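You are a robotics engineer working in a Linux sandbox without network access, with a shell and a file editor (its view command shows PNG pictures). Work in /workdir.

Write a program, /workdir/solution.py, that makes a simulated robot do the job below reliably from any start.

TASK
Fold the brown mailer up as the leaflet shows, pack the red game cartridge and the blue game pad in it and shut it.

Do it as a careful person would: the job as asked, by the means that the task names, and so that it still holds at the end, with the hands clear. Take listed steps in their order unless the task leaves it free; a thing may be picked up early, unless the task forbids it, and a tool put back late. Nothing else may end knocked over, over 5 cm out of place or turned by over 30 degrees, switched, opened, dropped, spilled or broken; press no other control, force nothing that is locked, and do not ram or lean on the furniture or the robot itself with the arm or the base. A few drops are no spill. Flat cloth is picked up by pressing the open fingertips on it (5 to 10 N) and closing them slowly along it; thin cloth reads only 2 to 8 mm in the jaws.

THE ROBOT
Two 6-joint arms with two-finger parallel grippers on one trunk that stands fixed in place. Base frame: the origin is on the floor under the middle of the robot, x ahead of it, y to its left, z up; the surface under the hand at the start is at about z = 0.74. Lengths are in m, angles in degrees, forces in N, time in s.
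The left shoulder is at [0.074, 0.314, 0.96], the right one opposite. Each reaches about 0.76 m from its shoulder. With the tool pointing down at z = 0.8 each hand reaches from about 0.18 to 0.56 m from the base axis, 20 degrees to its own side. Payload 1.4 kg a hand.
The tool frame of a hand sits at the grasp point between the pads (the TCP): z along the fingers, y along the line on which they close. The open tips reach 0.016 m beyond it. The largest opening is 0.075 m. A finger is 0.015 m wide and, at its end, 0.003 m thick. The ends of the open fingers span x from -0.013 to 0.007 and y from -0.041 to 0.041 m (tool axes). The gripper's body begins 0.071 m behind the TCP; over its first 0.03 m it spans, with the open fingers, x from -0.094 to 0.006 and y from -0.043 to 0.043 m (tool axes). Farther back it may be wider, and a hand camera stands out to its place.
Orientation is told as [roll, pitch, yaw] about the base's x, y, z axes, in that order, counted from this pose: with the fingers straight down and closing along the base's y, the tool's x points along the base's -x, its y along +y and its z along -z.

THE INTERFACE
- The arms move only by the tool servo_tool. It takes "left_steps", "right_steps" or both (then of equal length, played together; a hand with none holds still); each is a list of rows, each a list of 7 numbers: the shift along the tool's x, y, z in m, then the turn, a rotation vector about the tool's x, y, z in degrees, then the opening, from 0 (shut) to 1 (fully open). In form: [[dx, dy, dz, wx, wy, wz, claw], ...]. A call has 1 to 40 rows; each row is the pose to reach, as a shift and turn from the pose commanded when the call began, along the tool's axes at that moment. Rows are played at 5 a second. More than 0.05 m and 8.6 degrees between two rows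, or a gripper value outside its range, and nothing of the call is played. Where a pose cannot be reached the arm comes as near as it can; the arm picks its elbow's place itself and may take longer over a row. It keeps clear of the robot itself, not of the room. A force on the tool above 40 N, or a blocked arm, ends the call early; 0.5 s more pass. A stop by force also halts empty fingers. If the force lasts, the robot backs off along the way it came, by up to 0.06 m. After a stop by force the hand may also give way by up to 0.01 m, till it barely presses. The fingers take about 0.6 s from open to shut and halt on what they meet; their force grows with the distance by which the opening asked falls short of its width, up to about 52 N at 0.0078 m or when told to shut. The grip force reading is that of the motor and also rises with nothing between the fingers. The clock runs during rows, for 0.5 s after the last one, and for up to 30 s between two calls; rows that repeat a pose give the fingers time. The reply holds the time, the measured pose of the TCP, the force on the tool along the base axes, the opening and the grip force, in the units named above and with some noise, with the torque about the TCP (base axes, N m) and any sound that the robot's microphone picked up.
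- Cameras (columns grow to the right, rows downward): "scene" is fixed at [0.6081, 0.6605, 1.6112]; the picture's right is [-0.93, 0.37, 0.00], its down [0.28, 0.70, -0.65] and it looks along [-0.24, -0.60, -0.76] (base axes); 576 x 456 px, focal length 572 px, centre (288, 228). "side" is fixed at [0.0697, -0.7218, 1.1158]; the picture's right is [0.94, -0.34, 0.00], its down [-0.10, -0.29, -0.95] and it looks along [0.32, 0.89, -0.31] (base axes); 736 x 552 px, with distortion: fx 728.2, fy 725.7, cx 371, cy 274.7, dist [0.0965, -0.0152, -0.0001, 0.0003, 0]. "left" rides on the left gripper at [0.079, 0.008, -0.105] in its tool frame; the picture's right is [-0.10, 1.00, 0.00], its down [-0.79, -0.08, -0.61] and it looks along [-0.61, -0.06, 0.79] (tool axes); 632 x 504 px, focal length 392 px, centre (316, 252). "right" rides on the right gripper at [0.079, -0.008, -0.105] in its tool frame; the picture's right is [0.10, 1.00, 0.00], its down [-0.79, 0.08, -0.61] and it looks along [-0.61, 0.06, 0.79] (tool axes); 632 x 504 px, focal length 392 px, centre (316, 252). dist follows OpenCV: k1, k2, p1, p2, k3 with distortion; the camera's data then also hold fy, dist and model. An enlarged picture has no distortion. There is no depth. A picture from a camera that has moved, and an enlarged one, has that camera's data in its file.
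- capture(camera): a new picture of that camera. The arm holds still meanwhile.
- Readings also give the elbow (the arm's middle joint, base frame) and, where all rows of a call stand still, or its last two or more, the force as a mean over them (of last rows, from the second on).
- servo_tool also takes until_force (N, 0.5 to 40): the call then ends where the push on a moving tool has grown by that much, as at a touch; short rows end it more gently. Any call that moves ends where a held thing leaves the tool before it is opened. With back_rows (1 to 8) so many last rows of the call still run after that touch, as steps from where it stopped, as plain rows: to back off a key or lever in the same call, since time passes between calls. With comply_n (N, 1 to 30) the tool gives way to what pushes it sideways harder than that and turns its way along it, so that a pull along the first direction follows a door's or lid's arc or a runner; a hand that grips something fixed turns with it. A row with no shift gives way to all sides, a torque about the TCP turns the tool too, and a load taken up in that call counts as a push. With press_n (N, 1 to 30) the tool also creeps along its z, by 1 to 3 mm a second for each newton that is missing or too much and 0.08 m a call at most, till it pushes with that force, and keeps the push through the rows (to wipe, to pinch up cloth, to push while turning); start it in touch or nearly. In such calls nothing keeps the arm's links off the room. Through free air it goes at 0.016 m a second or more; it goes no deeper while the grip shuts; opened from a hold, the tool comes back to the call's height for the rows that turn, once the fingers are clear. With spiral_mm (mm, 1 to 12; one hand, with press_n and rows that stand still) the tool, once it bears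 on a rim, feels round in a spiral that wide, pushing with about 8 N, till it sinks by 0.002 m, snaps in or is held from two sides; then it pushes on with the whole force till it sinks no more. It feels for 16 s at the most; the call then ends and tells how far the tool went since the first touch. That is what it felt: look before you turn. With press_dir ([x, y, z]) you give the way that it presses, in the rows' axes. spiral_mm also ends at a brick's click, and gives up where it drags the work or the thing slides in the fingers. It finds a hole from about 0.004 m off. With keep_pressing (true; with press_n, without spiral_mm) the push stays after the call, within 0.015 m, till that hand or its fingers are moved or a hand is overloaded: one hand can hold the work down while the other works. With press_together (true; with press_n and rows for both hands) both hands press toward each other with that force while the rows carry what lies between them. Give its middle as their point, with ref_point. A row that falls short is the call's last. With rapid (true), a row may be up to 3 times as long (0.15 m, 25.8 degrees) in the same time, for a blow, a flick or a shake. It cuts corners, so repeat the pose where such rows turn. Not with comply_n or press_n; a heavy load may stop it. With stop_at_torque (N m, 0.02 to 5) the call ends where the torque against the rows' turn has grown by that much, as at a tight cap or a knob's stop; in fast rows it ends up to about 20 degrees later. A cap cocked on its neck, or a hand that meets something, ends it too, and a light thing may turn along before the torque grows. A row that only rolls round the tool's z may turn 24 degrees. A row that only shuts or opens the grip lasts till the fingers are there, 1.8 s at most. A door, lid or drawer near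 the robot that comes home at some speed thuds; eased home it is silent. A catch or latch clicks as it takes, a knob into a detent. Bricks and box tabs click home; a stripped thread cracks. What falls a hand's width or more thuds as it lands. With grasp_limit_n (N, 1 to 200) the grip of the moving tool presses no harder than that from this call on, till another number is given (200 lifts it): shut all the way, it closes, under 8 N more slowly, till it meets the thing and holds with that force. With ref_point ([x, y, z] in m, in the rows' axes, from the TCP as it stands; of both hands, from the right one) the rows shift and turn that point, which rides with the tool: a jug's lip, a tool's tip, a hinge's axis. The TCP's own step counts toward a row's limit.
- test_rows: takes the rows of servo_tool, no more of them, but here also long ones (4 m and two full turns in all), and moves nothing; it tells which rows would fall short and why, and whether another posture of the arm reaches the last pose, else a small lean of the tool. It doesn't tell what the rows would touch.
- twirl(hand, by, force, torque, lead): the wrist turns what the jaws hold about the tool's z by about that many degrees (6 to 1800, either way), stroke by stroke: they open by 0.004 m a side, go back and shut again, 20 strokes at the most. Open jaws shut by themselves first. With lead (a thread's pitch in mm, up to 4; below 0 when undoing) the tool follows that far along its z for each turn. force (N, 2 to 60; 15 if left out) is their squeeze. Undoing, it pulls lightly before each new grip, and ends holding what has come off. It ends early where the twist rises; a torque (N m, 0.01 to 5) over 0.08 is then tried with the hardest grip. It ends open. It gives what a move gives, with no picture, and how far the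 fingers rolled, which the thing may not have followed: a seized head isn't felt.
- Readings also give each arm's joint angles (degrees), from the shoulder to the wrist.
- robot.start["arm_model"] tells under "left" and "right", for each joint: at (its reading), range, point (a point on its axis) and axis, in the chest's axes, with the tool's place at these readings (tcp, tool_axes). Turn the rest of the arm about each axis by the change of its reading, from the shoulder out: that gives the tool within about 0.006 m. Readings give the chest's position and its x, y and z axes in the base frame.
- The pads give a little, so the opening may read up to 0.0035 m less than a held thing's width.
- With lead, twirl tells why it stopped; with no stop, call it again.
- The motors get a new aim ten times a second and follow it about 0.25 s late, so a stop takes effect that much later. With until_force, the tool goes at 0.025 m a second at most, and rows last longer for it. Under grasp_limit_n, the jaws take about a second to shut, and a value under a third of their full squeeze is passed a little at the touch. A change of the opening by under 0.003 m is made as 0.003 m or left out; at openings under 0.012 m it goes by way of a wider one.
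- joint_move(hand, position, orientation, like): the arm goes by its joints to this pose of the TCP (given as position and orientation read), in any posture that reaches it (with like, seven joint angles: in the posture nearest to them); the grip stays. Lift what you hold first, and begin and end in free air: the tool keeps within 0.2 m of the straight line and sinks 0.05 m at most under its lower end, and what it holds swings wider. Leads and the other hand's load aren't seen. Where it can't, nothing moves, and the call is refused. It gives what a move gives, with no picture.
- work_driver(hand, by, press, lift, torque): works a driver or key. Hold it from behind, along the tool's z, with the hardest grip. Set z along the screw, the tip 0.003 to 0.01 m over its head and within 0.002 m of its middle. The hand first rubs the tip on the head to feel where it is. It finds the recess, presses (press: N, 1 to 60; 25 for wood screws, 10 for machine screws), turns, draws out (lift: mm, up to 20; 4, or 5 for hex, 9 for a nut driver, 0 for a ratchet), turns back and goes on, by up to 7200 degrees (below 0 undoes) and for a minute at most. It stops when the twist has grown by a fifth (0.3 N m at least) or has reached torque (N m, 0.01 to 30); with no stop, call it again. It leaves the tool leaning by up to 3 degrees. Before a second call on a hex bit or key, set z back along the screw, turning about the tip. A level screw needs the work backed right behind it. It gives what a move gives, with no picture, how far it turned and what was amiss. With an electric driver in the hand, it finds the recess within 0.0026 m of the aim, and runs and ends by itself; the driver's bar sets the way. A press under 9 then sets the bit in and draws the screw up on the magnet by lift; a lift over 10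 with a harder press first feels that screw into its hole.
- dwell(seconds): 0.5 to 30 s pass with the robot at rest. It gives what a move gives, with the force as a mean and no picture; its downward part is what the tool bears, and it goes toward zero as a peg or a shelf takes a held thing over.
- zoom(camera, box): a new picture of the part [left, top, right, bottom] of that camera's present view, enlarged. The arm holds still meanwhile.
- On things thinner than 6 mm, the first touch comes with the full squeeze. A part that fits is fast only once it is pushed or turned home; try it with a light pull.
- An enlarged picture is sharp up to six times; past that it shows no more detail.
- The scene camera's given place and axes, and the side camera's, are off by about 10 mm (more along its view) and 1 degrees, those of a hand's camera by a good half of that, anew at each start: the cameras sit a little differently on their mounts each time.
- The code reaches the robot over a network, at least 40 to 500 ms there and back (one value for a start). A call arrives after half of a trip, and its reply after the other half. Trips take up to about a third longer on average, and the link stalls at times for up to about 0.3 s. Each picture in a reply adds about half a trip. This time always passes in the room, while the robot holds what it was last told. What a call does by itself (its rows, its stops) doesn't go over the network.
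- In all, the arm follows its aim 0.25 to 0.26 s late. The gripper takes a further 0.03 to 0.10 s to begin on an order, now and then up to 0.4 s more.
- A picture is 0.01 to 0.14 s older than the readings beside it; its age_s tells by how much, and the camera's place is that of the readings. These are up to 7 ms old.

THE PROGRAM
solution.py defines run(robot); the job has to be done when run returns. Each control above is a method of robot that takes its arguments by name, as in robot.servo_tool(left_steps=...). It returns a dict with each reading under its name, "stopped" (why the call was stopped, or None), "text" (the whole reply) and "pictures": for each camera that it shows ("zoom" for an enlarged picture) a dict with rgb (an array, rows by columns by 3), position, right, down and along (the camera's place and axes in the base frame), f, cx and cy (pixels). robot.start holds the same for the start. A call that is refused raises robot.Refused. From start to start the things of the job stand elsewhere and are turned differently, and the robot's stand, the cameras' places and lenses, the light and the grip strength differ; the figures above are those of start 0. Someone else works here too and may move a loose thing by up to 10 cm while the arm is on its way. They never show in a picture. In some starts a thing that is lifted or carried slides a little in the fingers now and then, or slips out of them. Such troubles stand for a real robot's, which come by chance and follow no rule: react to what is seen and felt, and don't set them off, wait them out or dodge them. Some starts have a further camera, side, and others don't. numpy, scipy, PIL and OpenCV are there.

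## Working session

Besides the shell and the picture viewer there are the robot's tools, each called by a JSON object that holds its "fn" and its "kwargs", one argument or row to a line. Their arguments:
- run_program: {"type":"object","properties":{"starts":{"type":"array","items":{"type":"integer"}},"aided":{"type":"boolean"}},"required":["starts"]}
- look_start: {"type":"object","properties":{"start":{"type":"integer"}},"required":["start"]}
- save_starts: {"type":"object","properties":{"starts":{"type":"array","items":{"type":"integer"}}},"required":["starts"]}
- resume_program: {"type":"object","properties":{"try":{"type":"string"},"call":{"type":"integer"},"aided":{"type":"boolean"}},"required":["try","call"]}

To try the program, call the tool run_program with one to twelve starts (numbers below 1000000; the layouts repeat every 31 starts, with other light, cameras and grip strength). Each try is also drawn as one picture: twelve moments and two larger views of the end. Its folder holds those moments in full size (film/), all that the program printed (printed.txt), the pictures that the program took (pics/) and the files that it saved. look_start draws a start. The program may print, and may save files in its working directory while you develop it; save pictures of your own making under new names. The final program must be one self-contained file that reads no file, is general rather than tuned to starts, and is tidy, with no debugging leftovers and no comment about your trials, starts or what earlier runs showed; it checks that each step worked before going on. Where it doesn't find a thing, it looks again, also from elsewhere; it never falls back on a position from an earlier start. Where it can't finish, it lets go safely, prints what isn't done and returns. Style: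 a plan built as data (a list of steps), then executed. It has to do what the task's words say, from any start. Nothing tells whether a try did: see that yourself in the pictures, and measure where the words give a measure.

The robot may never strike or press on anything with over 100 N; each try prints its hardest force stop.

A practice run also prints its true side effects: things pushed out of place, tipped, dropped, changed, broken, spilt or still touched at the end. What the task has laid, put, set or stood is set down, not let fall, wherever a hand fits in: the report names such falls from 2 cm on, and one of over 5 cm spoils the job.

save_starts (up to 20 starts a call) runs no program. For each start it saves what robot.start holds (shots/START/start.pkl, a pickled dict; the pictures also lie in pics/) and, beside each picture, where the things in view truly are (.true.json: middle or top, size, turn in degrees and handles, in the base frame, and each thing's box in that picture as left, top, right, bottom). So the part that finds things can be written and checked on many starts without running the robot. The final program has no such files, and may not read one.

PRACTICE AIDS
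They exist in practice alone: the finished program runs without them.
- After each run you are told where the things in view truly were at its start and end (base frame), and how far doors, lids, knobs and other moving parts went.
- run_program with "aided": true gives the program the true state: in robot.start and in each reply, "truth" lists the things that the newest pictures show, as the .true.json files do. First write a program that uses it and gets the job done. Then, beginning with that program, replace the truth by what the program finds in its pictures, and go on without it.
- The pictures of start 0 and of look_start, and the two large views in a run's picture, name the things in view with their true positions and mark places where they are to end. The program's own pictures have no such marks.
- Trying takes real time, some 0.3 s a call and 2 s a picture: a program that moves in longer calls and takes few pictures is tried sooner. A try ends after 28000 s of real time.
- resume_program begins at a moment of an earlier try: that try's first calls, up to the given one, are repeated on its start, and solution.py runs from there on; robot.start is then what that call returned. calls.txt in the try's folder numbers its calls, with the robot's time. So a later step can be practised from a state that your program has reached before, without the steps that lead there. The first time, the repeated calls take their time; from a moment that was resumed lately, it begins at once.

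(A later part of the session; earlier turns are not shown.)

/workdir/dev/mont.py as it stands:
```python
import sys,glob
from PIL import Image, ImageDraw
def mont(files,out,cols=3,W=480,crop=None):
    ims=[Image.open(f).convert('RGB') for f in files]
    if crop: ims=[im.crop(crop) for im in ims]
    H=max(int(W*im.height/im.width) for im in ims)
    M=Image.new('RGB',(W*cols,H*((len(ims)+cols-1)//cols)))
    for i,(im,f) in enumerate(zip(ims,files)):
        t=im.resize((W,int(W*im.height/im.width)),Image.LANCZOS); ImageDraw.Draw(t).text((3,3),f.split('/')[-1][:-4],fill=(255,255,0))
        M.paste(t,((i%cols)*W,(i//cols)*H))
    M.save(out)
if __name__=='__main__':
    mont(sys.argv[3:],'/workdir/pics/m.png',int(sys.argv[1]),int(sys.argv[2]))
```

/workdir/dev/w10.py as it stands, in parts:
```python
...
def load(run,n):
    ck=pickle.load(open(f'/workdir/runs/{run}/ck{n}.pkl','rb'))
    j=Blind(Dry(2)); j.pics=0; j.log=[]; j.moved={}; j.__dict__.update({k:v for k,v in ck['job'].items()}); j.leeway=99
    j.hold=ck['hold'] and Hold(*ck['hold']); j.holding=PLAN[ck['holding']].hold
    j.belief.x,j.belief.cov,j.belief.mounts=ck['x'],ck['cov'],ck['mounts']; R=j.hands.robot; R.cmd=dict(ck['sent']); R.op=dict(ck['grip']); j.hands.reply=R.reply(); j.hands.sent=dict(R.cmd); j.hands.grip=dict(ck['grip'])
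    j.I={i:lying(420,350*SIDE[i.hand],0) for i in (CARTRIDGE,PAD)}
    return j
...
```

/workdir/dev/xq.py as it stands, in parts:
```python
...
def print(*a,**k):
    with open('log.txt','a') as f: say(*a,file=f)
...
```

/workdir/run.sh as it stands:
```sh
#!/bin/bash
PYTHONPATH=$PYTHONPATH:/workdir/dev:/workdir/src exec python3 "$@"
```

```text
truly, parts that move: brown mailer left front ear turns from 90 (shut) to 0 (open) degrees: -0 at the start, -45.2 to 148.4 on the way, 89.4 at the end; brown mailer tuck flap turns from 90 (shut) to 0 (open) degrees: -0 at the start, -0 to 116.4 on the way, 88 at the end; brown mailer lid turns from 90 (shut) to 0 (open) degrees: -0 at the start, -6.8 to 91.5 on the way, 91.5 at the end; brown mailer left lid wing turns from 90 (shut) to 0 (open) degrees: 0 at the start, 0 to 166.4 on the way, 98.4 at the end; brown mailer left wall top turns from 90 (shut) to 0 (open) degrees: -0 at the start, -0 to 99.4 on the way, 91.8 at the end; brown mailer left inner wall turns from 90 (shut) to 0 (open) degrees: -0 at the start, -0 to 106.4 on the way, 87.5 at the end; brown mailer left outer wall turns from 90 (shut) to 0 (open) degrees: -0 at the start, -0 to 90.4 on the way, 89.5 at the end; brown mailer back wall turns from 90 (shut) to 0 (open) degrees: -0 at the start, -0 to 129.1 on the way, 91.3 at the end
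The mailer is folded, packed and shut.

start 206: the program ran to its end; ended at 1032 s after 492 calls; force stops 0; side effects: none; picture: runs/087_start206/film.png
truly, at the start (base frame, m): brown mailer middle [0.368, 0.044, 0.741], turned 68.0 degrees; red game cartridge middle [0.555, 0.196, 0.748], turned -163.0 degrees; brown mailer inside top [0.365, 0.046, 0.743], turned 68.0 degrees; blue game pad middle [0.42, -0.369, 0.748], turned -49.0 degrees; brown mailer left inner wall middle [0.302, -0.119, 0.741], turned to -0.0 degrees (shut 90.0, open 0.0); brown mailer left wall top middle [0.314, -0.09, 0.741], turned to -0.0 degrees (shut 90.0, open 0.0); brown mailer left outer wall middle [0.326, -0.06, 0.741], turned to -0.0 degrees (shut 90.0, open 0.0); brown mailer left front ear middle [0.401, -0.078, 0.741], turned to -0.0 degrees (shut 90.0, open 0.0); brown mailer left back ear middle [0.26, -0.021, 0.741], turned to 0.0 degrees (shut 90.0, open 0.0); brown mailer front wall middle [0.44, 0.015, 0.741], turned to 0.0 degrees (shut 90.0, open 0.0); brown mailer left lid wing middle [0.19, 0.016, 0.741], turned to 0.0 degrees (shut 90.0, open 0.0); brown mailer back wall middle [0.296, 0.074, 0.741], turned to -0.0 degrees (shut 90.0, open 0.0); brown mailer lid middle [0.225, 0.102, 0.741], turned to -0.0 degrees (shut 90.0, open 0.0); brown mailer right lid wing middle [0.26, 0.188, 0.741], turned to 0.0 degrees (shut 90.0, open 0.0); brown mailer right front ear middle [0.477, 0.11, 0.741], turned to -0.0 degrees (shut 90.0, open 0.0); brown mailer right outer wall middle [0.41, 0.149, 0.741], turned to -0.0 degrees (shut 90.0, open 0.0)
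truly, at the end (base frame, m): brown mailer middle [0.398, 0.005, 0.741], turned -80.0 degrees; red game cartridge middle [0.406, 0.002, 0.751], turned -171.0 degrees; brown mailer inside top [0.402, 0.006, 0.743], turned -80.0 degrees; brown mailer right wall top middle [0.411, -0.074, 0.8], turned to 87.5 degrees (shut 90.0, open 0.0); brown mailer right front ear middle [0.384, -0.079, 0.769], turned to 89.4 degrees (shut 90.0, open 0.0); brown mailer left wall top middle [0.384, 0.084, 0.8], turned to 86.1 degrees (shut 90.0, open 0.0); brown mailer right outer wall middle [0.412, -0.077, 0.771], turned to 89.5 degrees (shut 90.0, open 0.0); brown mailer right inner wall middle [0.411, -0.07, 0.772], turned to 91.8 degrees (shut 90.0, open 0.0); brown mailer left outer wall middle [0.383, 0.087, 0.771], turned to 89.5 degrees (shut 90.0, open 0.0); brown mailer right lid wing middle [0.411, -0.062, 0.776], turned to 99.6 degrees (shut 90.0, open 0.0); brown mailer left inner wall middle [0.385, 0.08, 0.772], turned to 93.2 degrees (shut 90.0, open 0.0); brown mailer right back ear middle [0.438, -0.069, 0.769], turned to 89.4 degrees (shut 90.0, open 0.0); brown mailer left back ear middle [0.411, 0.089, 0.769], turned to 89.4 degrees (shut 90.0, open 0.0); brown mailer left lid wing middle [0.387, 0.073, 0.776], turned to 98.7 degrees (shut 90.0, open 0.0); brown mailer front wall middle [0.349, -0.003, 0.77], turned to 89.1 degrees (shut 90.0, open 0.0); brown mailer tuck flap middle [0.352, -0.003, 0.769], turned to 88.1 degrees (shut 90.0, open 0.0)
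truly, parts that move: brown mailer left inner wall turns from 90 (shut) to 0 (open) degrees: -0 at the start, -0 to 109.7 on the way, 93.2 at the end; brown mailer left wall top turns from 90 (shut) to 0 (open) degrees: -0 at the start, -0 to 98.6 on the way, 86.1 at the end; brown mailer left outer wall turns from 90 (shut) to 0 (open) degrees: -0 at the start, -0 to 90.4 on the way, 89.5 at the end; brown mailer left front ear turns from 90 (shut) to 0 (open) degrees: -0 at the start, -47.7 to 145.4 on the way, 89.4 at the end; brown mailer left back ear turns from 90 (shut) to 0 (open) degrees: 0 at the start, -10.7 to 139.4 on the way, 89.4 at the end; brown mailer front wall turns from 90 (shut) to 0 (open) degrees: 0 at the start, 0 to 153.7 on the way, 89.1 at the end; brown mailer left lid wing turns from 90 (shut) to 0 (open) degrees: 0 at the start, 0 to 167.3 on the way, 98.7 at the end; brown mailer back wall turns from 90 (shut) to 0 (open) degrees: -0 at the start, -0 to 128.5 on the way, 91.3 at the end
The mailer is folded, packed and shut.
```

```bash
cd /workdir; ls runs/087_start206/film | tr '\n' ' '; ls runs/087_start206/pics | grep png | tail -22 | tr '\n' ' '; python3 - <<'EOF'
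import glob
print([sorted(glob.glob(f'/workdir/runs/087_start{n}/film/*'))[-2:] for n in (222,)])
EOF
```

```text
00_0s.png 01_37s.png 02_72s.png 03_123s.png 04_172s.png 05_240s.png 06_336s.png 07_473s.png 08_623s.png 09_768s.png 10_900s.png 11_1032s.png 401_left.png 409_left.png 411_left.png 422_left.png 425_right.png 427_right.png 435_right.png 438_right.png 447_right.png 452_left.png 458_right.png 460_right.png 472_right.png 480_right.png 488_left.png 498_left.png 506_left.png 513_left.png 519_right.png 522_right.png 530_left.png 545_left.png [['/workdir/runs/087_start222/film/10_952s.png', '/workdir/runs/087_start222/film/11_1059s.png']]
```

View /workdir/runs/087_start206/film.png

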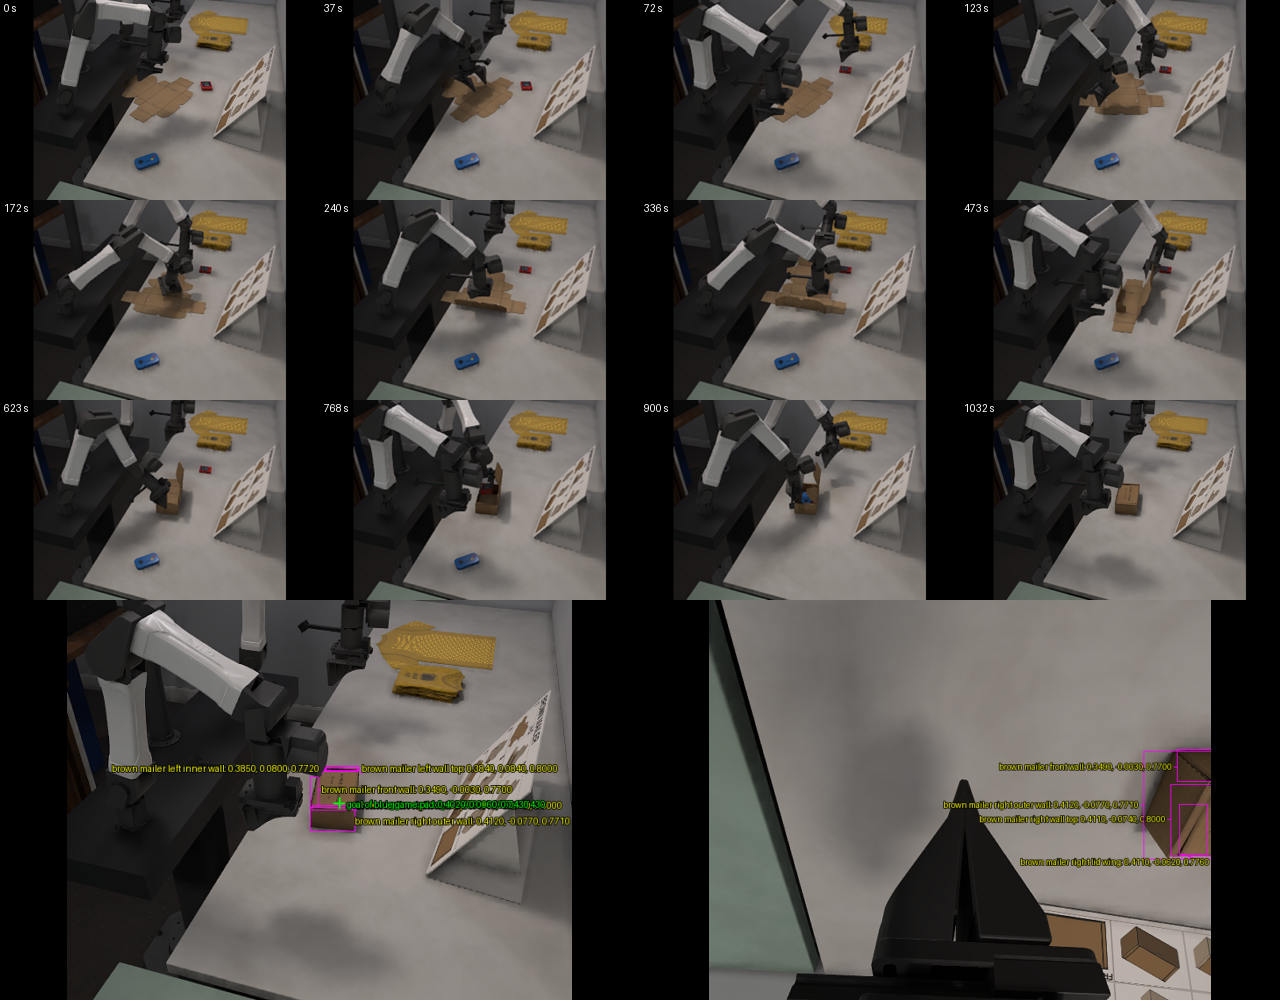

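```bash
cd /workdir && F=""; for n in 222 195 196 198 199 200 201 202 203 204 205 206; do F="$F $(ls runs/087_start$n/pics/*.png | sort | tail -1)"; done; ./run.sh dev/mont.py 4 420 $F; cp pics/m.png pics/end087.png; ./run.sh dev/mont.py 4 420 runs/087_start206/pics/{447_right,452_left,458_right,460_right,472_right,480_right,488_left,498_left}.png; cp pics/m.png pics/pack206.png
```

```text
(no output)
```

View /workdir/pics/end087.png

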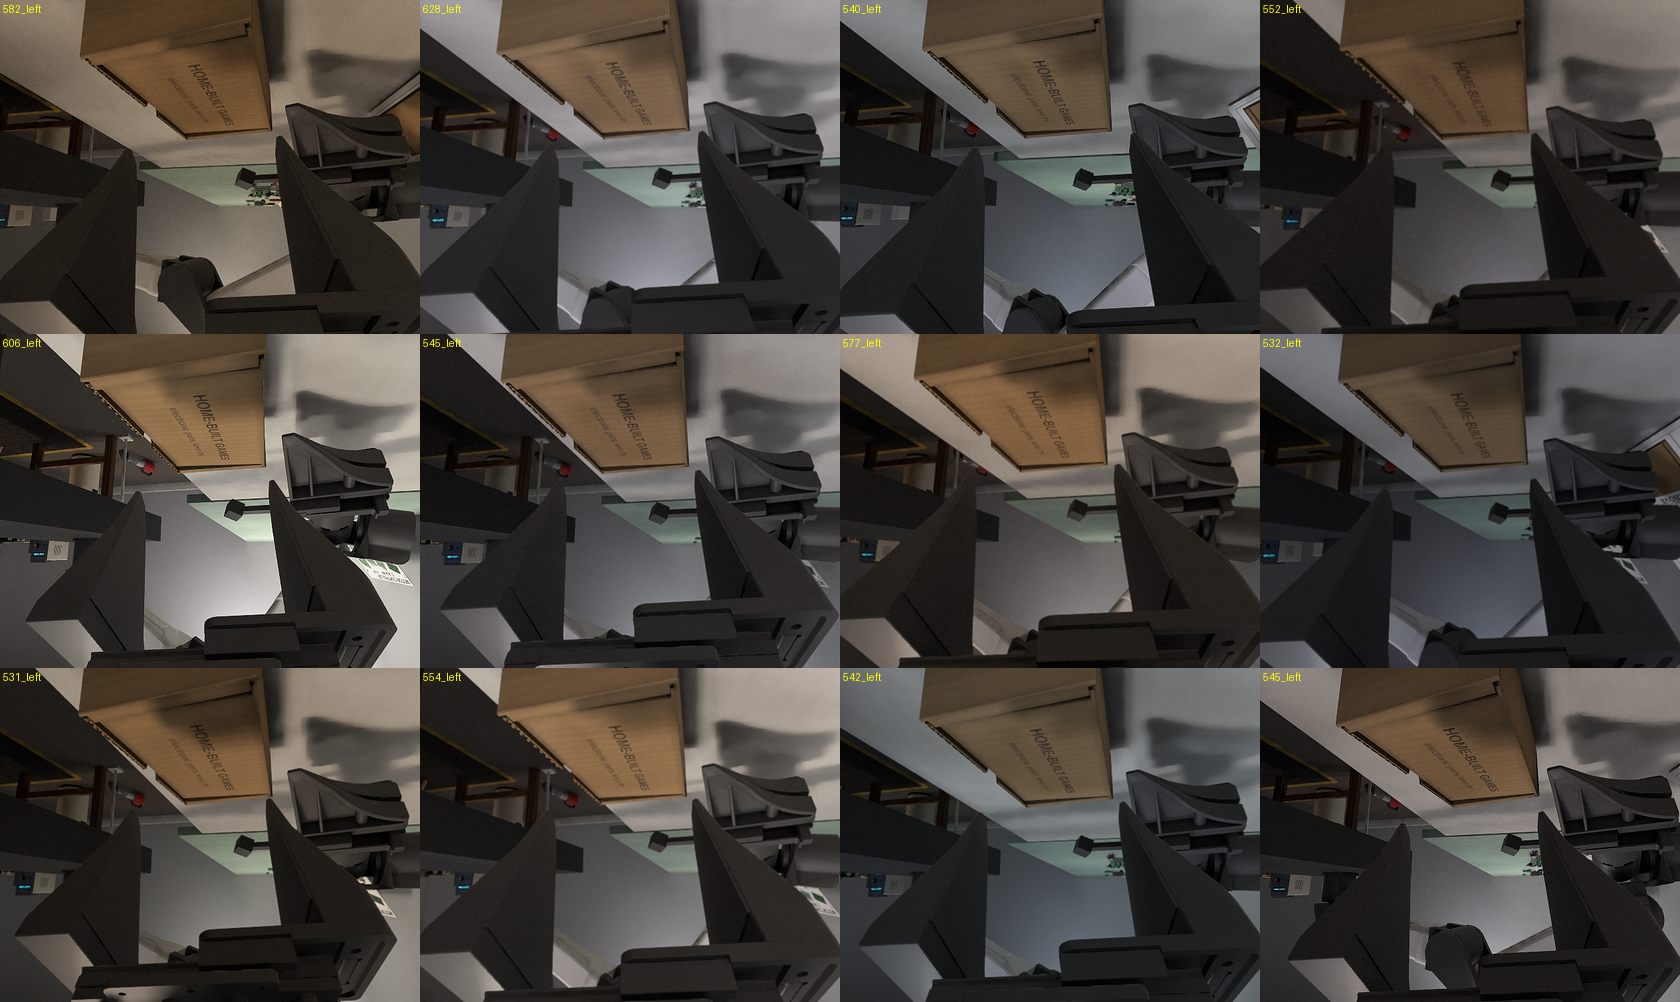

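View /workdir/pics/pack206.png

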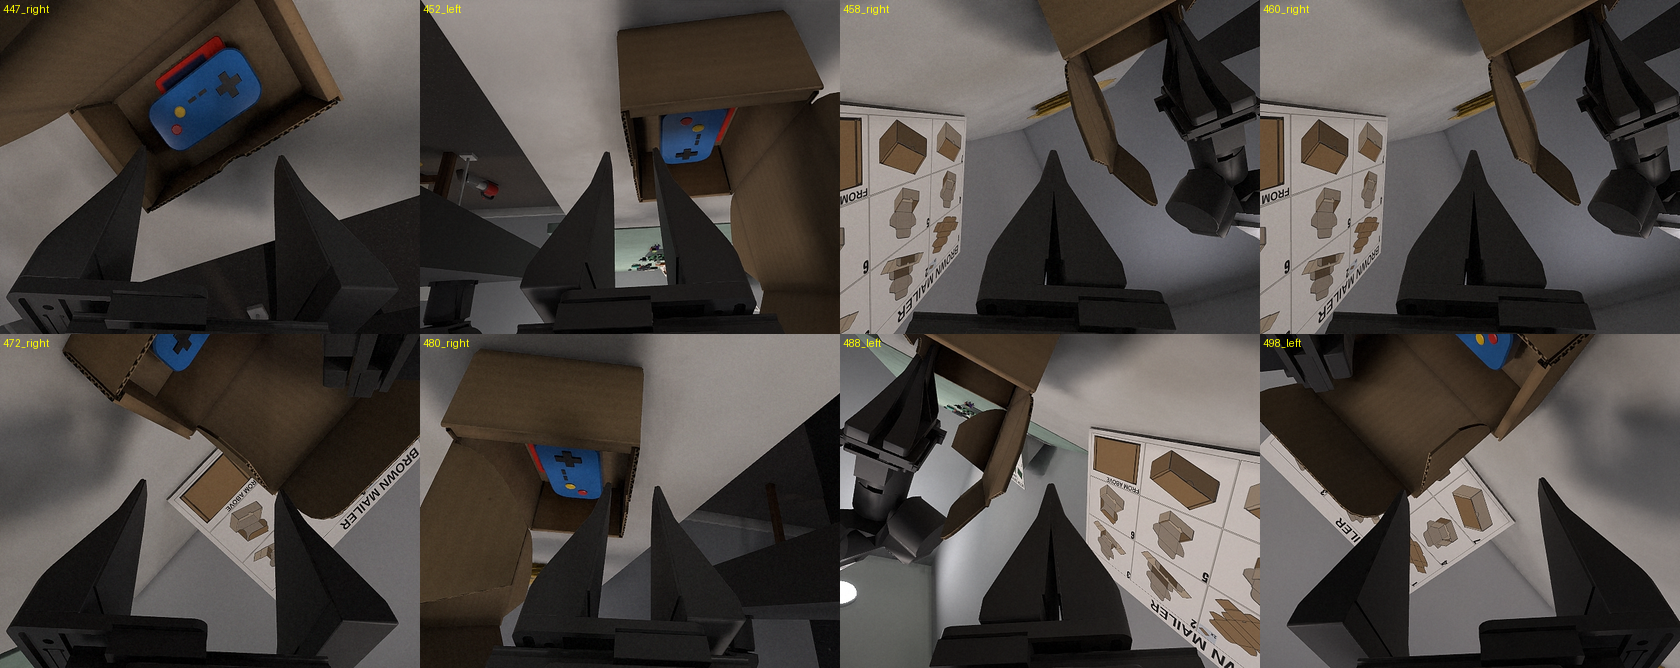

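```bash
cd /workdir && grep -n joint_move runs/087_start201/calls.txt; sed -n 25,75p runs/087_start201/calls.txt | awk '{printf "%s:%s:%s ", $1,$2,substr($4,1,3)}'; echo; for n in 222 195 198 199 201; do echo $n $(grep joint_move runs/087_start$n/calls.txt | awk '{print $1}'); done; sed -n 1,58p src/h_pack.py; sed -n 121,200p src/h_pack.py
```

```text
75:75 130.9 s joint_move
79:79 138.0 s joint_move
285:285 595.4 s joint_move
292:292 606.3 s joint_move
352:352 734.8 s joint_move
359:359 746.2 s joint_move
25:46.0:ser 26:47.0:ser 27:48.0:ser 28:49.6:ser 29:52.0:ser 30:53.1:ser 31:57.0:ser 32:57.9:ser 33:59.9:ser 34:62.7:ser 35:64.3:ser 36:64.4:cap 37:66.8:ser 38:66.9:cap 39:70.0:ser 40:70.1:cap 41:77.2:ser 42:77.3:cap 43:80.4:ser 44:80.5:cap 45:82.0:ser 46:83.0:ser 47:84.0:ser 48:85.5:ser 49:86.5:ser 50:87.5:ser 51:89.9:ser 52:91.2:ser 53:95.0:ser 54:97.0:ser 55:99.8:ser 56:101.3:ser 57:101.5:cap 58:103.6:ser 59:107.5:ser 60:110.6:ser 61:111.6:ser 62:111.6:cap 63:112.7:ser 64:113.9:ser 65:115.4:ser 66:116.4:ser 67:117.4:ser 68:118.4:ser 69:119.4:ser 70:119.5:cap 71:122.2:ser 72:127.1:ser 73:128.1:ser 74:130.1:ser 75:130.9:joi 
222 32 55 295 302 372 379
195 284 291 361 368 383 388 407 412
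198 262 269
199 298 305 361 368 383 388
201 75 79 285 292 352 359
from g_fold import *

# ---------------------------------------------------------------- packing

# Ways to take an item, the best first: how far the hand leans, how far its tips are from the middle, and its turn.
GRASPS = [(pitch, along, turn) for turn in (0, 90) for pitch, along in ((10, -5), (20, -5), (30, -8), (40, -8), (50, -8), (51, -18))]


def grasp(pitch, along):
    """Tool across an item, in the item's frame."""
    return upright((along, 0, 5 + 6 * sin(pitch)), 0, pitch, 180)


class Packer(Folder):
    def __init__(self, robot):
        super().__init__(robot)
        self.places, self.carried = {}, None

    def seek(self, item):
        for view in self.overviews([item.hand, OTHER[item.hand]], ((400, 290), (400, 90), (580, 290), (580, 90), (400, 450))):
            where = view.find_item(item)
            if where is not None:
                return where
        raise Trouble(f"the {item.name} is nowhere to be seen")

    def wall_gap(self, hand, pose):
        """How far the open hand at this pose keeps from the panels that stand up."""
        panels = self.panels()
        return panel_gaps(robot_balls(hand, pose, OPEN), panels)[abs(panels[:, 2, 2]) < 0.9].min(initial=99)

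    def way_to_take(self, item, where):
        """The item's frame, turned to suit the arm, and the best grasp that is in reach and clear of the mailer."""
        ways = [way for way in GRASPS if not way[2] or item.length < OPEN - 6]
        room = lambda pose: min(self.hands.room(item.hand, pose), self.wall_gap(item.hand, pose))
        rooms = np.array([[min(room(shift(z=z) @ where @ spin(2, turn + flip) @ grasp(*way)) for z in (0, 25))
                           for flip in (0, 180)] for *way, turn in ways])
        best = np.argmax(np.minimum(rooms.max(1), 8))
        return where @ spin(2, ways[best][2] + 180 * rooms[best].argmax()), ways[best]

    def hover(self, item):
        """Bring the open hand over an item. Gives the item's frame as seen from there, and the grasp."""
        where = self.places.pop(item, None)
        self.stand_by(OTHER[item.hand])
        for aside in (0, 0, 20, -20, 35, -35):
            where, way = self.way_to_take(item, self.seek(item) if where is None else where)
            pose = where @ grasp(*way[:2]) @ shift(abs(aside), aside, -70)
            while self.hands.room(item.hand, pose) < 2 and pose[0, 3] > 400:
                pose = shift(-10) @ pose
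            while self.wall_gap(item.hand, pose) < 8:
                pose = shift(y=10 * SIDE[item.hand]) @ pose
            self.travel(item.hand, pose, OPEN)
            seen = self.view(item.hand).find_item(item)
            if seen is not None and norm((seen - where)[:3, 3]) < 15:
                self.places[item] = seen
                return self.way_to_take(item, seen)
            where = seen
        raise Trouble(f"the {item.name} does not show from above")


    def has_moved(self, hand):
        """Whether a glance shows that the mailer is far from where it was."""
        was = self.belief.x[:3].copy()
        self.belief.jostle(1.5, 0.5, 0.5)
        quality = self.glance(hand)
        return (quality is not None and quality < 0.4) or norm((self.belief.x[:3] - was) * (1, 1, 2)) > 20

    def pack(self, item):
        """Lay an item into the mailer, on what is there. The hand leans away from the open lid."""
        hand, hands, level = item.hand, self.hands, item.level
        self.make_handy(item)
        held = self.pick(item, *self.hover(item))
        at = lambda x, y, z, roll: (self.belief.mailer() @ shift(x * OUTWARD[hand], y, z + item.width / 2 * sin(roll))
                                    @ spin(0, roll) @ spin(2, 90 + 90 * OUTWARD[hand]) @ held)
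        taken_at = hands.aim(hand)
        for stops in ([*self._leg(hand, taken_at, at(190, -6, 20, 15)), at(165, -6, 75, 15)], [at(0, -6, 72, 15)]):
            self.carry(item, *stops, pace=25)
            if self.has_moved(hand):
                self.carry(item, *self._leg(hand, hands.aim(hand), shift(z=55) @ taken_at), taken_at, pace=25)
                self.set_down(item, shift(z=-20) @ taken_at, np.eye(4), OPEN)
                self.stand_by(hand)
                self.look(hand)
                raise Shifted
        over, near = at(0, -6, 72, 15), at(0, 2 - level / 5, CARD + level + 14, 10)
        hands.settle(hand, over)
        self.carry(item, hands.lead(hand, over) @ near, pace=8)
        hands.settle(hand, near)
        lead = hands.lead(hand, near)
        self.set_down(item, at(0, 4 - level / 5, CARD + level, 10), lead, item.width + 5)
        hands.go(hand, lead @ near, lead @ over, pace=10)
        self.places.pop(item)
        self.belief.jostle(2, 1)

    def check_packed(self, item):
        """Make sure that an item lies within the walls."""
        for hand in (item.hand, OTHER[item.hand]):
            view = self.overlook(hand, self.spot(0, -10, 20), 230)
            self.fit(view, hand)
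            points = view.on_plane(np.argwhere(view.tinted(item, 0.4) & ~view.arms)[:, ::-1], TABLE + CARD + item.level + 12)
            points = place(inverse(self.belief.mailer()), points)[:, :2]
            inside = points[(abs(points) < (78, 52)).all(1)]
            self.note(hand, f"packed {len(inside)} of {(norm(points) < 140).sum()} area {len(inside) > 3 and cv2.contourArea(cv2.convexHull(np.float32(inside)))}")  # dev
            if len(inside) > 0.9 * (norm(points) < 140).sum() + 50:
                if cv2.contourArea(cv2.convexHull(np.float32(inside))) > 0.5 * item.length * item.width:
                    return
        raise Trouble(f"the {item.name} is not in the mailer")
```

```bash
cd /workdir && sed -n 18,34p runs/087_start222/calls.txt | awk '{printf "%s:%s:%s ", $1,$2,substr($4,1,3)}'; echo; sed -n 368,412p runs/087_start195/calls.txt | awk '{printf "%s:%s:%s ", $1,$2,substr($4,1,3)}'; echo; sed -n 335,385p runs/087_start198/calls.txt | awk '{printf "%s:%s:%s ", $1,$2,substr($4,1,3)}'; echo;  sed -n 359,400p runs/087_start201/calls.txt | awk '{printf "%s:%s:%s ", $1,$2,substr($4,1,3)}'; cat > solution.py <<'EOF'
def run(robot):
    r=robot.start
    print(r['stopped']); print(r['text'][:900])
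EOF
```

```text
18:34.4:cap 19:38.5:ser 20:38.5:cap 21:40.9:ser 22:41.0:cap 23:42.8:ser 24:42.9:cap 25:44.5:ser 26:45.5:ser 27:47.1:ser 28:49.5:ser 29:50.7:ser 30:52.3:ser 31:53.5:ser 32:54.3:joi 33:56.7:ser 34:61.4:ser 
368:812.7:joi 369:816.0:ser 370:818.3:ser 371:818.5:cap 372:820.4:ser 373:820.6:cap 374:822.5:ser 375:823.6:ser 376:824.8:ser 377:826.5:ser 378:827.7:ser 379:830.2:ser 380:831.6:ser 381:834.3:ser 382:838.2:ser 383:839.2:joi 384:843.3:ser 385:850.3:ser 386:850.5:cap 387:857.9:ser 388:858.8:joi 389:864.9:ser 390:865.1:cap 391:871.7:ser 392:874.1:ser 393:874.3:cap 394:877.2:ser 395:877.4:cap 396:879.3:ser 397:879.5:cap 398:881.4:ser 399:882.6:ser 400:884.3:ser 401:886.7:ser 402:888.0:ser 403:892.2:ser 404:892.4:cap 405:894.0:ser 406:896.2:ser 407:897.2:joi 408:902.0:ser 409:909.0:ser 410:909.2:cap 411:916.6:ser 412:917.6:joi 
335:830.5:cap 336:834.7:ser 337:836.3:ser 338:838.2:ser 339:839.8:ser 340:843.3:ser 341:846.3:ser 342:846.7:cap 343:848.8:ser 344:849.1:cap 345:851.2:ser 346:853.3:ser 347:854.5:ser 348:855.9:ser 349:859.0:ser 350:860.6:ser 351:863.6:ser 352:870.8:ser 353:871.2:cap 354:878.8:ser 355:885.0:ser 356:885.4:cap 357:892.2:ser 358:895.1:ser 359:895.5:cap 360:896.4:cap 361:901.9:ser 362:902.4:cap 363:907.9:ser 364:908.3:cap 365:910.4:ser 366:910.8:cap 367:912.8:ser 368:914.8:ser 369:916.1:ser 370:918.8:ser 371:920.3:ser 372:925.0:ser 373:925.4:cap 374:928.5:ser 375:928.8:cap 376:930.9:ser 377:932.2:ser 378:933.5:ser 379:936.3:ser 380:937.6:ser 381:939.7:ser 382:942.2:ser 383:944.9:ser 384:949.2:ser 385:949.6:cap 
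359:746.2:joi 360:749.8:ser 361:752.0:ser 362:752.0:cap 363:753.5:ser 364:753.6:cap 365:755.2:ser 366:756.8:ser 367:757.8:ser 368:760.5:ser 369:761.7:ser 370:764.0:ser 371:770.4:ser 372:770.4:cap 373:777.7:ser 374:783.6:ser 375:783.7:cap 376:790.2:ser 377:795.0:ser 378:796.0:ser 379:797.0:ser 380:798.0:ser 381:798.1:cap 382:800.4:ser 383:802.2:ser 384:805.0:ser 385:805.9:ser 386:806.7:ser 387:808.1:ser 388:809.3:ser 389:812.1:ser 390:812.1:cap 391:818.1:ser 392:818.1:cap 393:818.6:cap 394:820.3:ser 395:820.4:cap 396:822.0:ser 397:822.1:cap 398:823.7:ser 399:824.0:cap 400:825.6:ser 
```

{"fn": "resume_program", "kwargs": {
  "try": "087_start201",
  "call": 72,
  "aided": true
}}

```text
start 201: the program ran to its end; ended at 127 s after 0 calls; force stops 1, the hardest at 40 N; side effects: none; picture: runs/088_start201/film.png
truly, at the start (base frame, m): brown mailer middle [0.458, 0.041, 0.741], turned -47.0 degrees; red game cartridge middle [0.392, 0.278, 0.748], turned -147.0 degrees; brown mailer inside top [0.461, 0.043, 0.743], turned -47.0 degrees; blue game pad middle [0.337, -0.155, 0.748], turned 176.0 degrees; brown mailer front wall middle [0.402, -0.013, 0.741], turned to 0.0 degrees (shut 90.0, open 0.0); brown mailer left inner wall middle [0.337, 0.169, 0.741], turned to -0.0 degrees (shut 90.0, open 0.0); brown mailer right front ear middle [0.472, -0.085, 0.741], turned to -0.0 degrees (shut 90.0, open 0.0); brown mailer left wall top middle [0.359, 0.146, 0.741], turned to -0.0 degrees (shut 90.0, open 0.0); brown mailer left front ear middle [0.333, 0.062, 0.741], turned to -0.0 degrees (shut 90.0, open 0.0); brown mailer left outer wall middle [0.381, 0.122, 0.741], turned to -0.0 degrees (shut 90.0, open 0.0); brown mailer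 left back ear middle [0.444, 0.167, 0.741], turned to 0.0 degrees (shut 90.0, open 0.0); brown mailer right outer wall middle [0.536, -0.041, 0.741], turned to -0.0 degrees (shut 90.0, open 0.0); brown mailer right wall top middle [0.558, -0.065, 0.741], turned to -0.0 degrees (shut 90.0, open 0.0); brown mailer right inner wall middle [0.579, -0.088, 0.741], turned to -0.0 degrees (shut 90.0, open 0.0); brown mailer left lid wing middle [0.507, 0.214, 0.741], turned to 0.0 degrees (shut 90.0, open 0.0); brown mailer back wall middle [0.515, 0.094, 0.741], turned to -0.0 degrees (shut 90.0, open 0.0)
truly, at the end (base frame, m): brown mailer middle [0.404, 0.027, 0.742], turned -24.0 degrees; red game cartridge middle [0.395, 0.368, 0.748], turned -61.0 degrees; brown mailer inside top [0.405, 0.031, 0.743], turned -24.0 degrees; blue game pad middle [0.362, -0.341, 0.748], turned 89.0 degrees; brown mailer right front ear middle [0.465, -0.084, 0.742], turned to 0.0 degrees (shut 90.0, open 0.0); brown mailer left lid wing middle [0.381, 0.206, 0.742], turned to -0.2 degrees (shut 90.0, open 0.0); brown mailer left back ear middle [0.342, 0.138, 0.742], turned to 0.1 degrees (shut 90.0, open 0.0); brown mailer right outer wall middle [0.507, -0.018, 0.742], turned to 0.0 degrees (shut 90.0, open 0.0); brown mailer right wall top middle [0.536, -0.031, 0.742], turned to -0.0 degrees (shut 90.0, open 0.0); brown mailer right inner wall middle [0.565, -0.044, 0.742], turned to -0.0 degrees (shut 90.0, open 0.0); brown mailer front wall middle [0.372, -0.044, 0.742], turned to 0.0 degrees (shut 90.0, open 0.0); brown mailer lid middle [0.466, 0.168, 0.742], turned to 0.2 degrees (shut 90.0, open 0.0); brown mailer left outer wall middle [0.301, 0.072, 0.742], turned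 to 0.0 degrees (shut 90.0, open 0.0); brown mailer back wall middle [0.435, 0.099, 0.742], turned to -0.0 degrees (shut 90.0, open 0.0); brown mailer left wall top middle [0.271, 0.086, 0.742], turned to 0.0 degrees (shut 90.0, open 0.0); brown mailer left inner wall middle [0.242, 0.098, 0.742], turned to 0.0 degrees (shut 90.0, open 0.0)
truly, parts that move: brown mailer front wall turns from 90 (shut) to 0 (open) degrees: 0 at the start, 0 to 0 on the way, 0 at the end; brown mailer left inner wall turns from 90 (shut) to 0 (open) degrees: -0 at the start, -0 to -0 on the way, 0 at the end; brown mailer right front ear turns from 90 (shut) to 0 (open) degrees: -0 at the start, -0 to -0 on the way, 0 at the end; brown mailer left wall top turns from 90 (shut) to 0 (open) degrees: -0 at the start, -0 to -0 on the way, 0 at the end; brown mailer left front ear turns from 90 (shut) to 0 (open) degrees: -0 at the start, -0 to -0 on the way, -0 at the end; brown mailer left outer wall turns from 90 (shut) to 0 (open) degrees: -0 at the start, -0 to -0 on the way, 0 at the end; brown mailer left back ear turns from 90 (shut) to 0 (open) degrees: 0 at the start, 0 to 0.1 on the way, 0.1 at the end; brown mailer right outer wall turns from 90 (shut) to 0 (open) degrees: -0 at the start, -0 to -0 on the way, 0 at the end
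stopped in row 22 (left hand): the force on the tool passed its limit at 40 N (the readings are from after the stop); the commanded pose is now the measured one
time_s: 127.1
left_position: [0.3481, 0.1817, 0.7559]
left_orientation: [-6.0, -8.8, -63.6]
left_contact_force: [-0.5, 0.6, 0.2]
left_ft_torque: [0.01, -0.02, -0.03]
left_opening: 0.0
left_gripper_force: 0.2
left_joint angles: [22.2, 32.1, 0.0, 118.4, 26.9, 79.7, -41.7]
left_elbow: [0.2079, 0.2399, 1.184]
right_position: [0.467, -0.0875, 0.7618]
right_orientation: [9.7, -7.1, 55.7]
right_contact_force: [0.3, 0.6, 0.1]
right_ft_torque: [-0.01, 0.03, -0.02]
right_opening: 0.0
right_gripper_force: 43.8
right_joint angles: [26.0, 61.9, 0.0, 60.5, 56.3, 78.1, -30.2]
right_elbow: [0.2871, -0.189, 1.0849]
left joints allow a turn about the tool's z of: [70.0, -170.0]
right joints allow a turn about the tool's z of: [150.0, -90.0]
chest position: [-0.0001, -0.0, 0.96]
chest axes: [[1.0, 0.0, 0.0], [0.0, 1.0, 0.0], [0.0, 0.0, 1.0]]
stops so far: 1, the hardest at 40 N
stopped in row 22 (left hand
```

```bash
cd /workdir && cp dev/solution_087.py solution.py; ls runs/087_start201/pics | grep png | awk -F_ '$1>395 && $1<460' | tr '\n' ' '; echo; ls runs/087_start198/pics | grep png | awk -F_ '$1>385 && $1<450' | tr '\n' ' '; echo; grep -c capture runs/087_start201/calls.txt; for n in 201 198; do python3 - <<EOF
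import glob,json
caps=[l.split()[0] for l in open('runs/087_start$n/calls.txt') if 'capture' in l]
pics=sorted(glob.glob('runs/087_start$n/pics/*.png')); pics=[p for p in pics if '/000_' not in p]
print([(c,p.split('/')[-1]) for c,p in zip(caps,pics) if 335<int(c)<402])
EOF
done
```

```text
401_left.png 410_left.png 412_left.png 420_left.png 424_right.png 430_left.png 439_left.png 441_left.png 442_scene.png 444_left.png 446_left.png 448_left.png 454_left.png 456_left.png 
386_left.png 393_left.png 395_left.png 404_left.png 408_right.png 411_left.png 412_scene.png 414_left.png 416_left.png 418_left.png 425_left.png 427_left.png 438_left.png 441_right.png 443_right.png 
87
[('354', '401_left.png'), ('362', '410_left.png'), ('364', '412_left.png'), ('372', '420_left.png'), ('375', '424_right.png'), ('381', '430_left.png'), ('390', '439_left.png'), ('392', '441_left.png'), ('393', '442_scene.png'), ('395', '444_left.png'), ('397', '446_left.png'), ('399', '448_left.png')]
[('342', '393_left.png'), ('344', '395_left.png'), ('353', '404_left.png'), ('356', '408_right.png'), ('359', '411_left.png'), ('360', '412_scene.png'), ('362', '414_left.png'), ('364', '416_left.png'), ('366', '418_left.png'), ('373', '425_left.png'), ('375', '427_left.png'), ('385', '438_left.png'), ('388', '441_right.png'), ('390', '443_right.png'), ('399', '452_right.png'), ('401', '454_right.png')]
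```

```bash
cd /workdir && ./run.sh dev/mont.py 4 420 runs/087_start201/pics/{410_left,412_left,442_scene,448_left}.png runs/087_start198/pics/{393_left,395_left,412_scene,418_left}.png
```

```text
(no output)
```

View /workdir/pics/m.png

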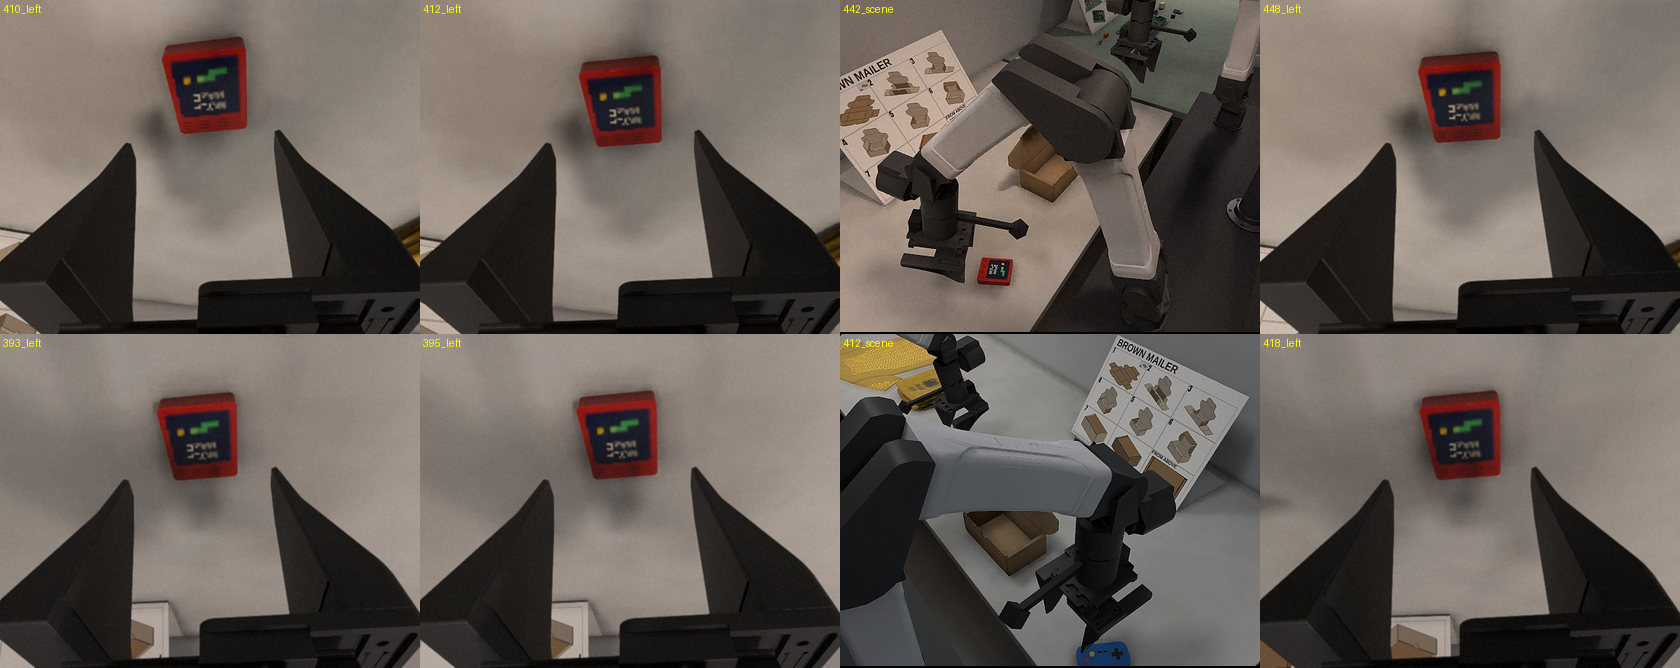

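```bash
cd /workdir && python3 - <<'EOF'
import json,numpy as np
for n,a,b in ((201,'412_left','448_left'),(198,'395_left','418_left')):
    p=[np.array(json.load(open(f'runs/087_start{n}/pics/{k}.json'))['position']) for k in (a,b)]
    print(n,p,np.round((p[1]-p[0])*1000))
EOF
cmp solution.py dev/solution_087.py && echo same; grep -n "#" solution.py | grep -v "# -----" | cut -c1-190
```

```text
201 [array([0.2815, 0.3289, 0.9137]), array([0.2397, 0.2758, 0.9137])] [-42. -53.   0.]
198 [array([0.3612, 0.3439, 0.9203]), array([0.2972, 0.3136, 0.9192])] [-64. -30.  -1.]
same
133:# Mailer frame: origin under the middle of the base, x to the right, y toward the lid, z up.
134:# A panel is (parent, point on its crease, axis about which it folds in, outline on the flat blank).
226:# The things to pack. Their tint is a sum of the logarithms of red, green and blue that is high on them alone.
227:# An item is laid aside up to some way from the middle of the table, and is packed at some level.
387:# Rim points in a picture: their numbers, places, normals and weights, and whether they are on the mailer's outline.
450:# Outline of one finger as its camera sees it, from the middle of its pad: ends, points, way out.
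687:# A finger in slices: place along the tool's z, how far it reaches along -x, and its thickness.
693:# A point of a hand's path: its pose, its opening (None: as before) and the force that its tips are to exert there.
1250:# The middles of small panels far out on the blank, by which it is dragged.
1252:# Yaw, lean and its direction for the fingers on them. Steep ones come first, for leaning fingers dig in when pushed.
1667:# Ways to take an item, the best first: how far the hand leans, how far its tips are from the middle, and its turn.
1920:# A step holds the mailer with one hand (or not), works on it, and checks what came of it; it is tried so many times.
1937:# While the front wall stands free, a rising side would bend it outward by an ear that sticks out.
```

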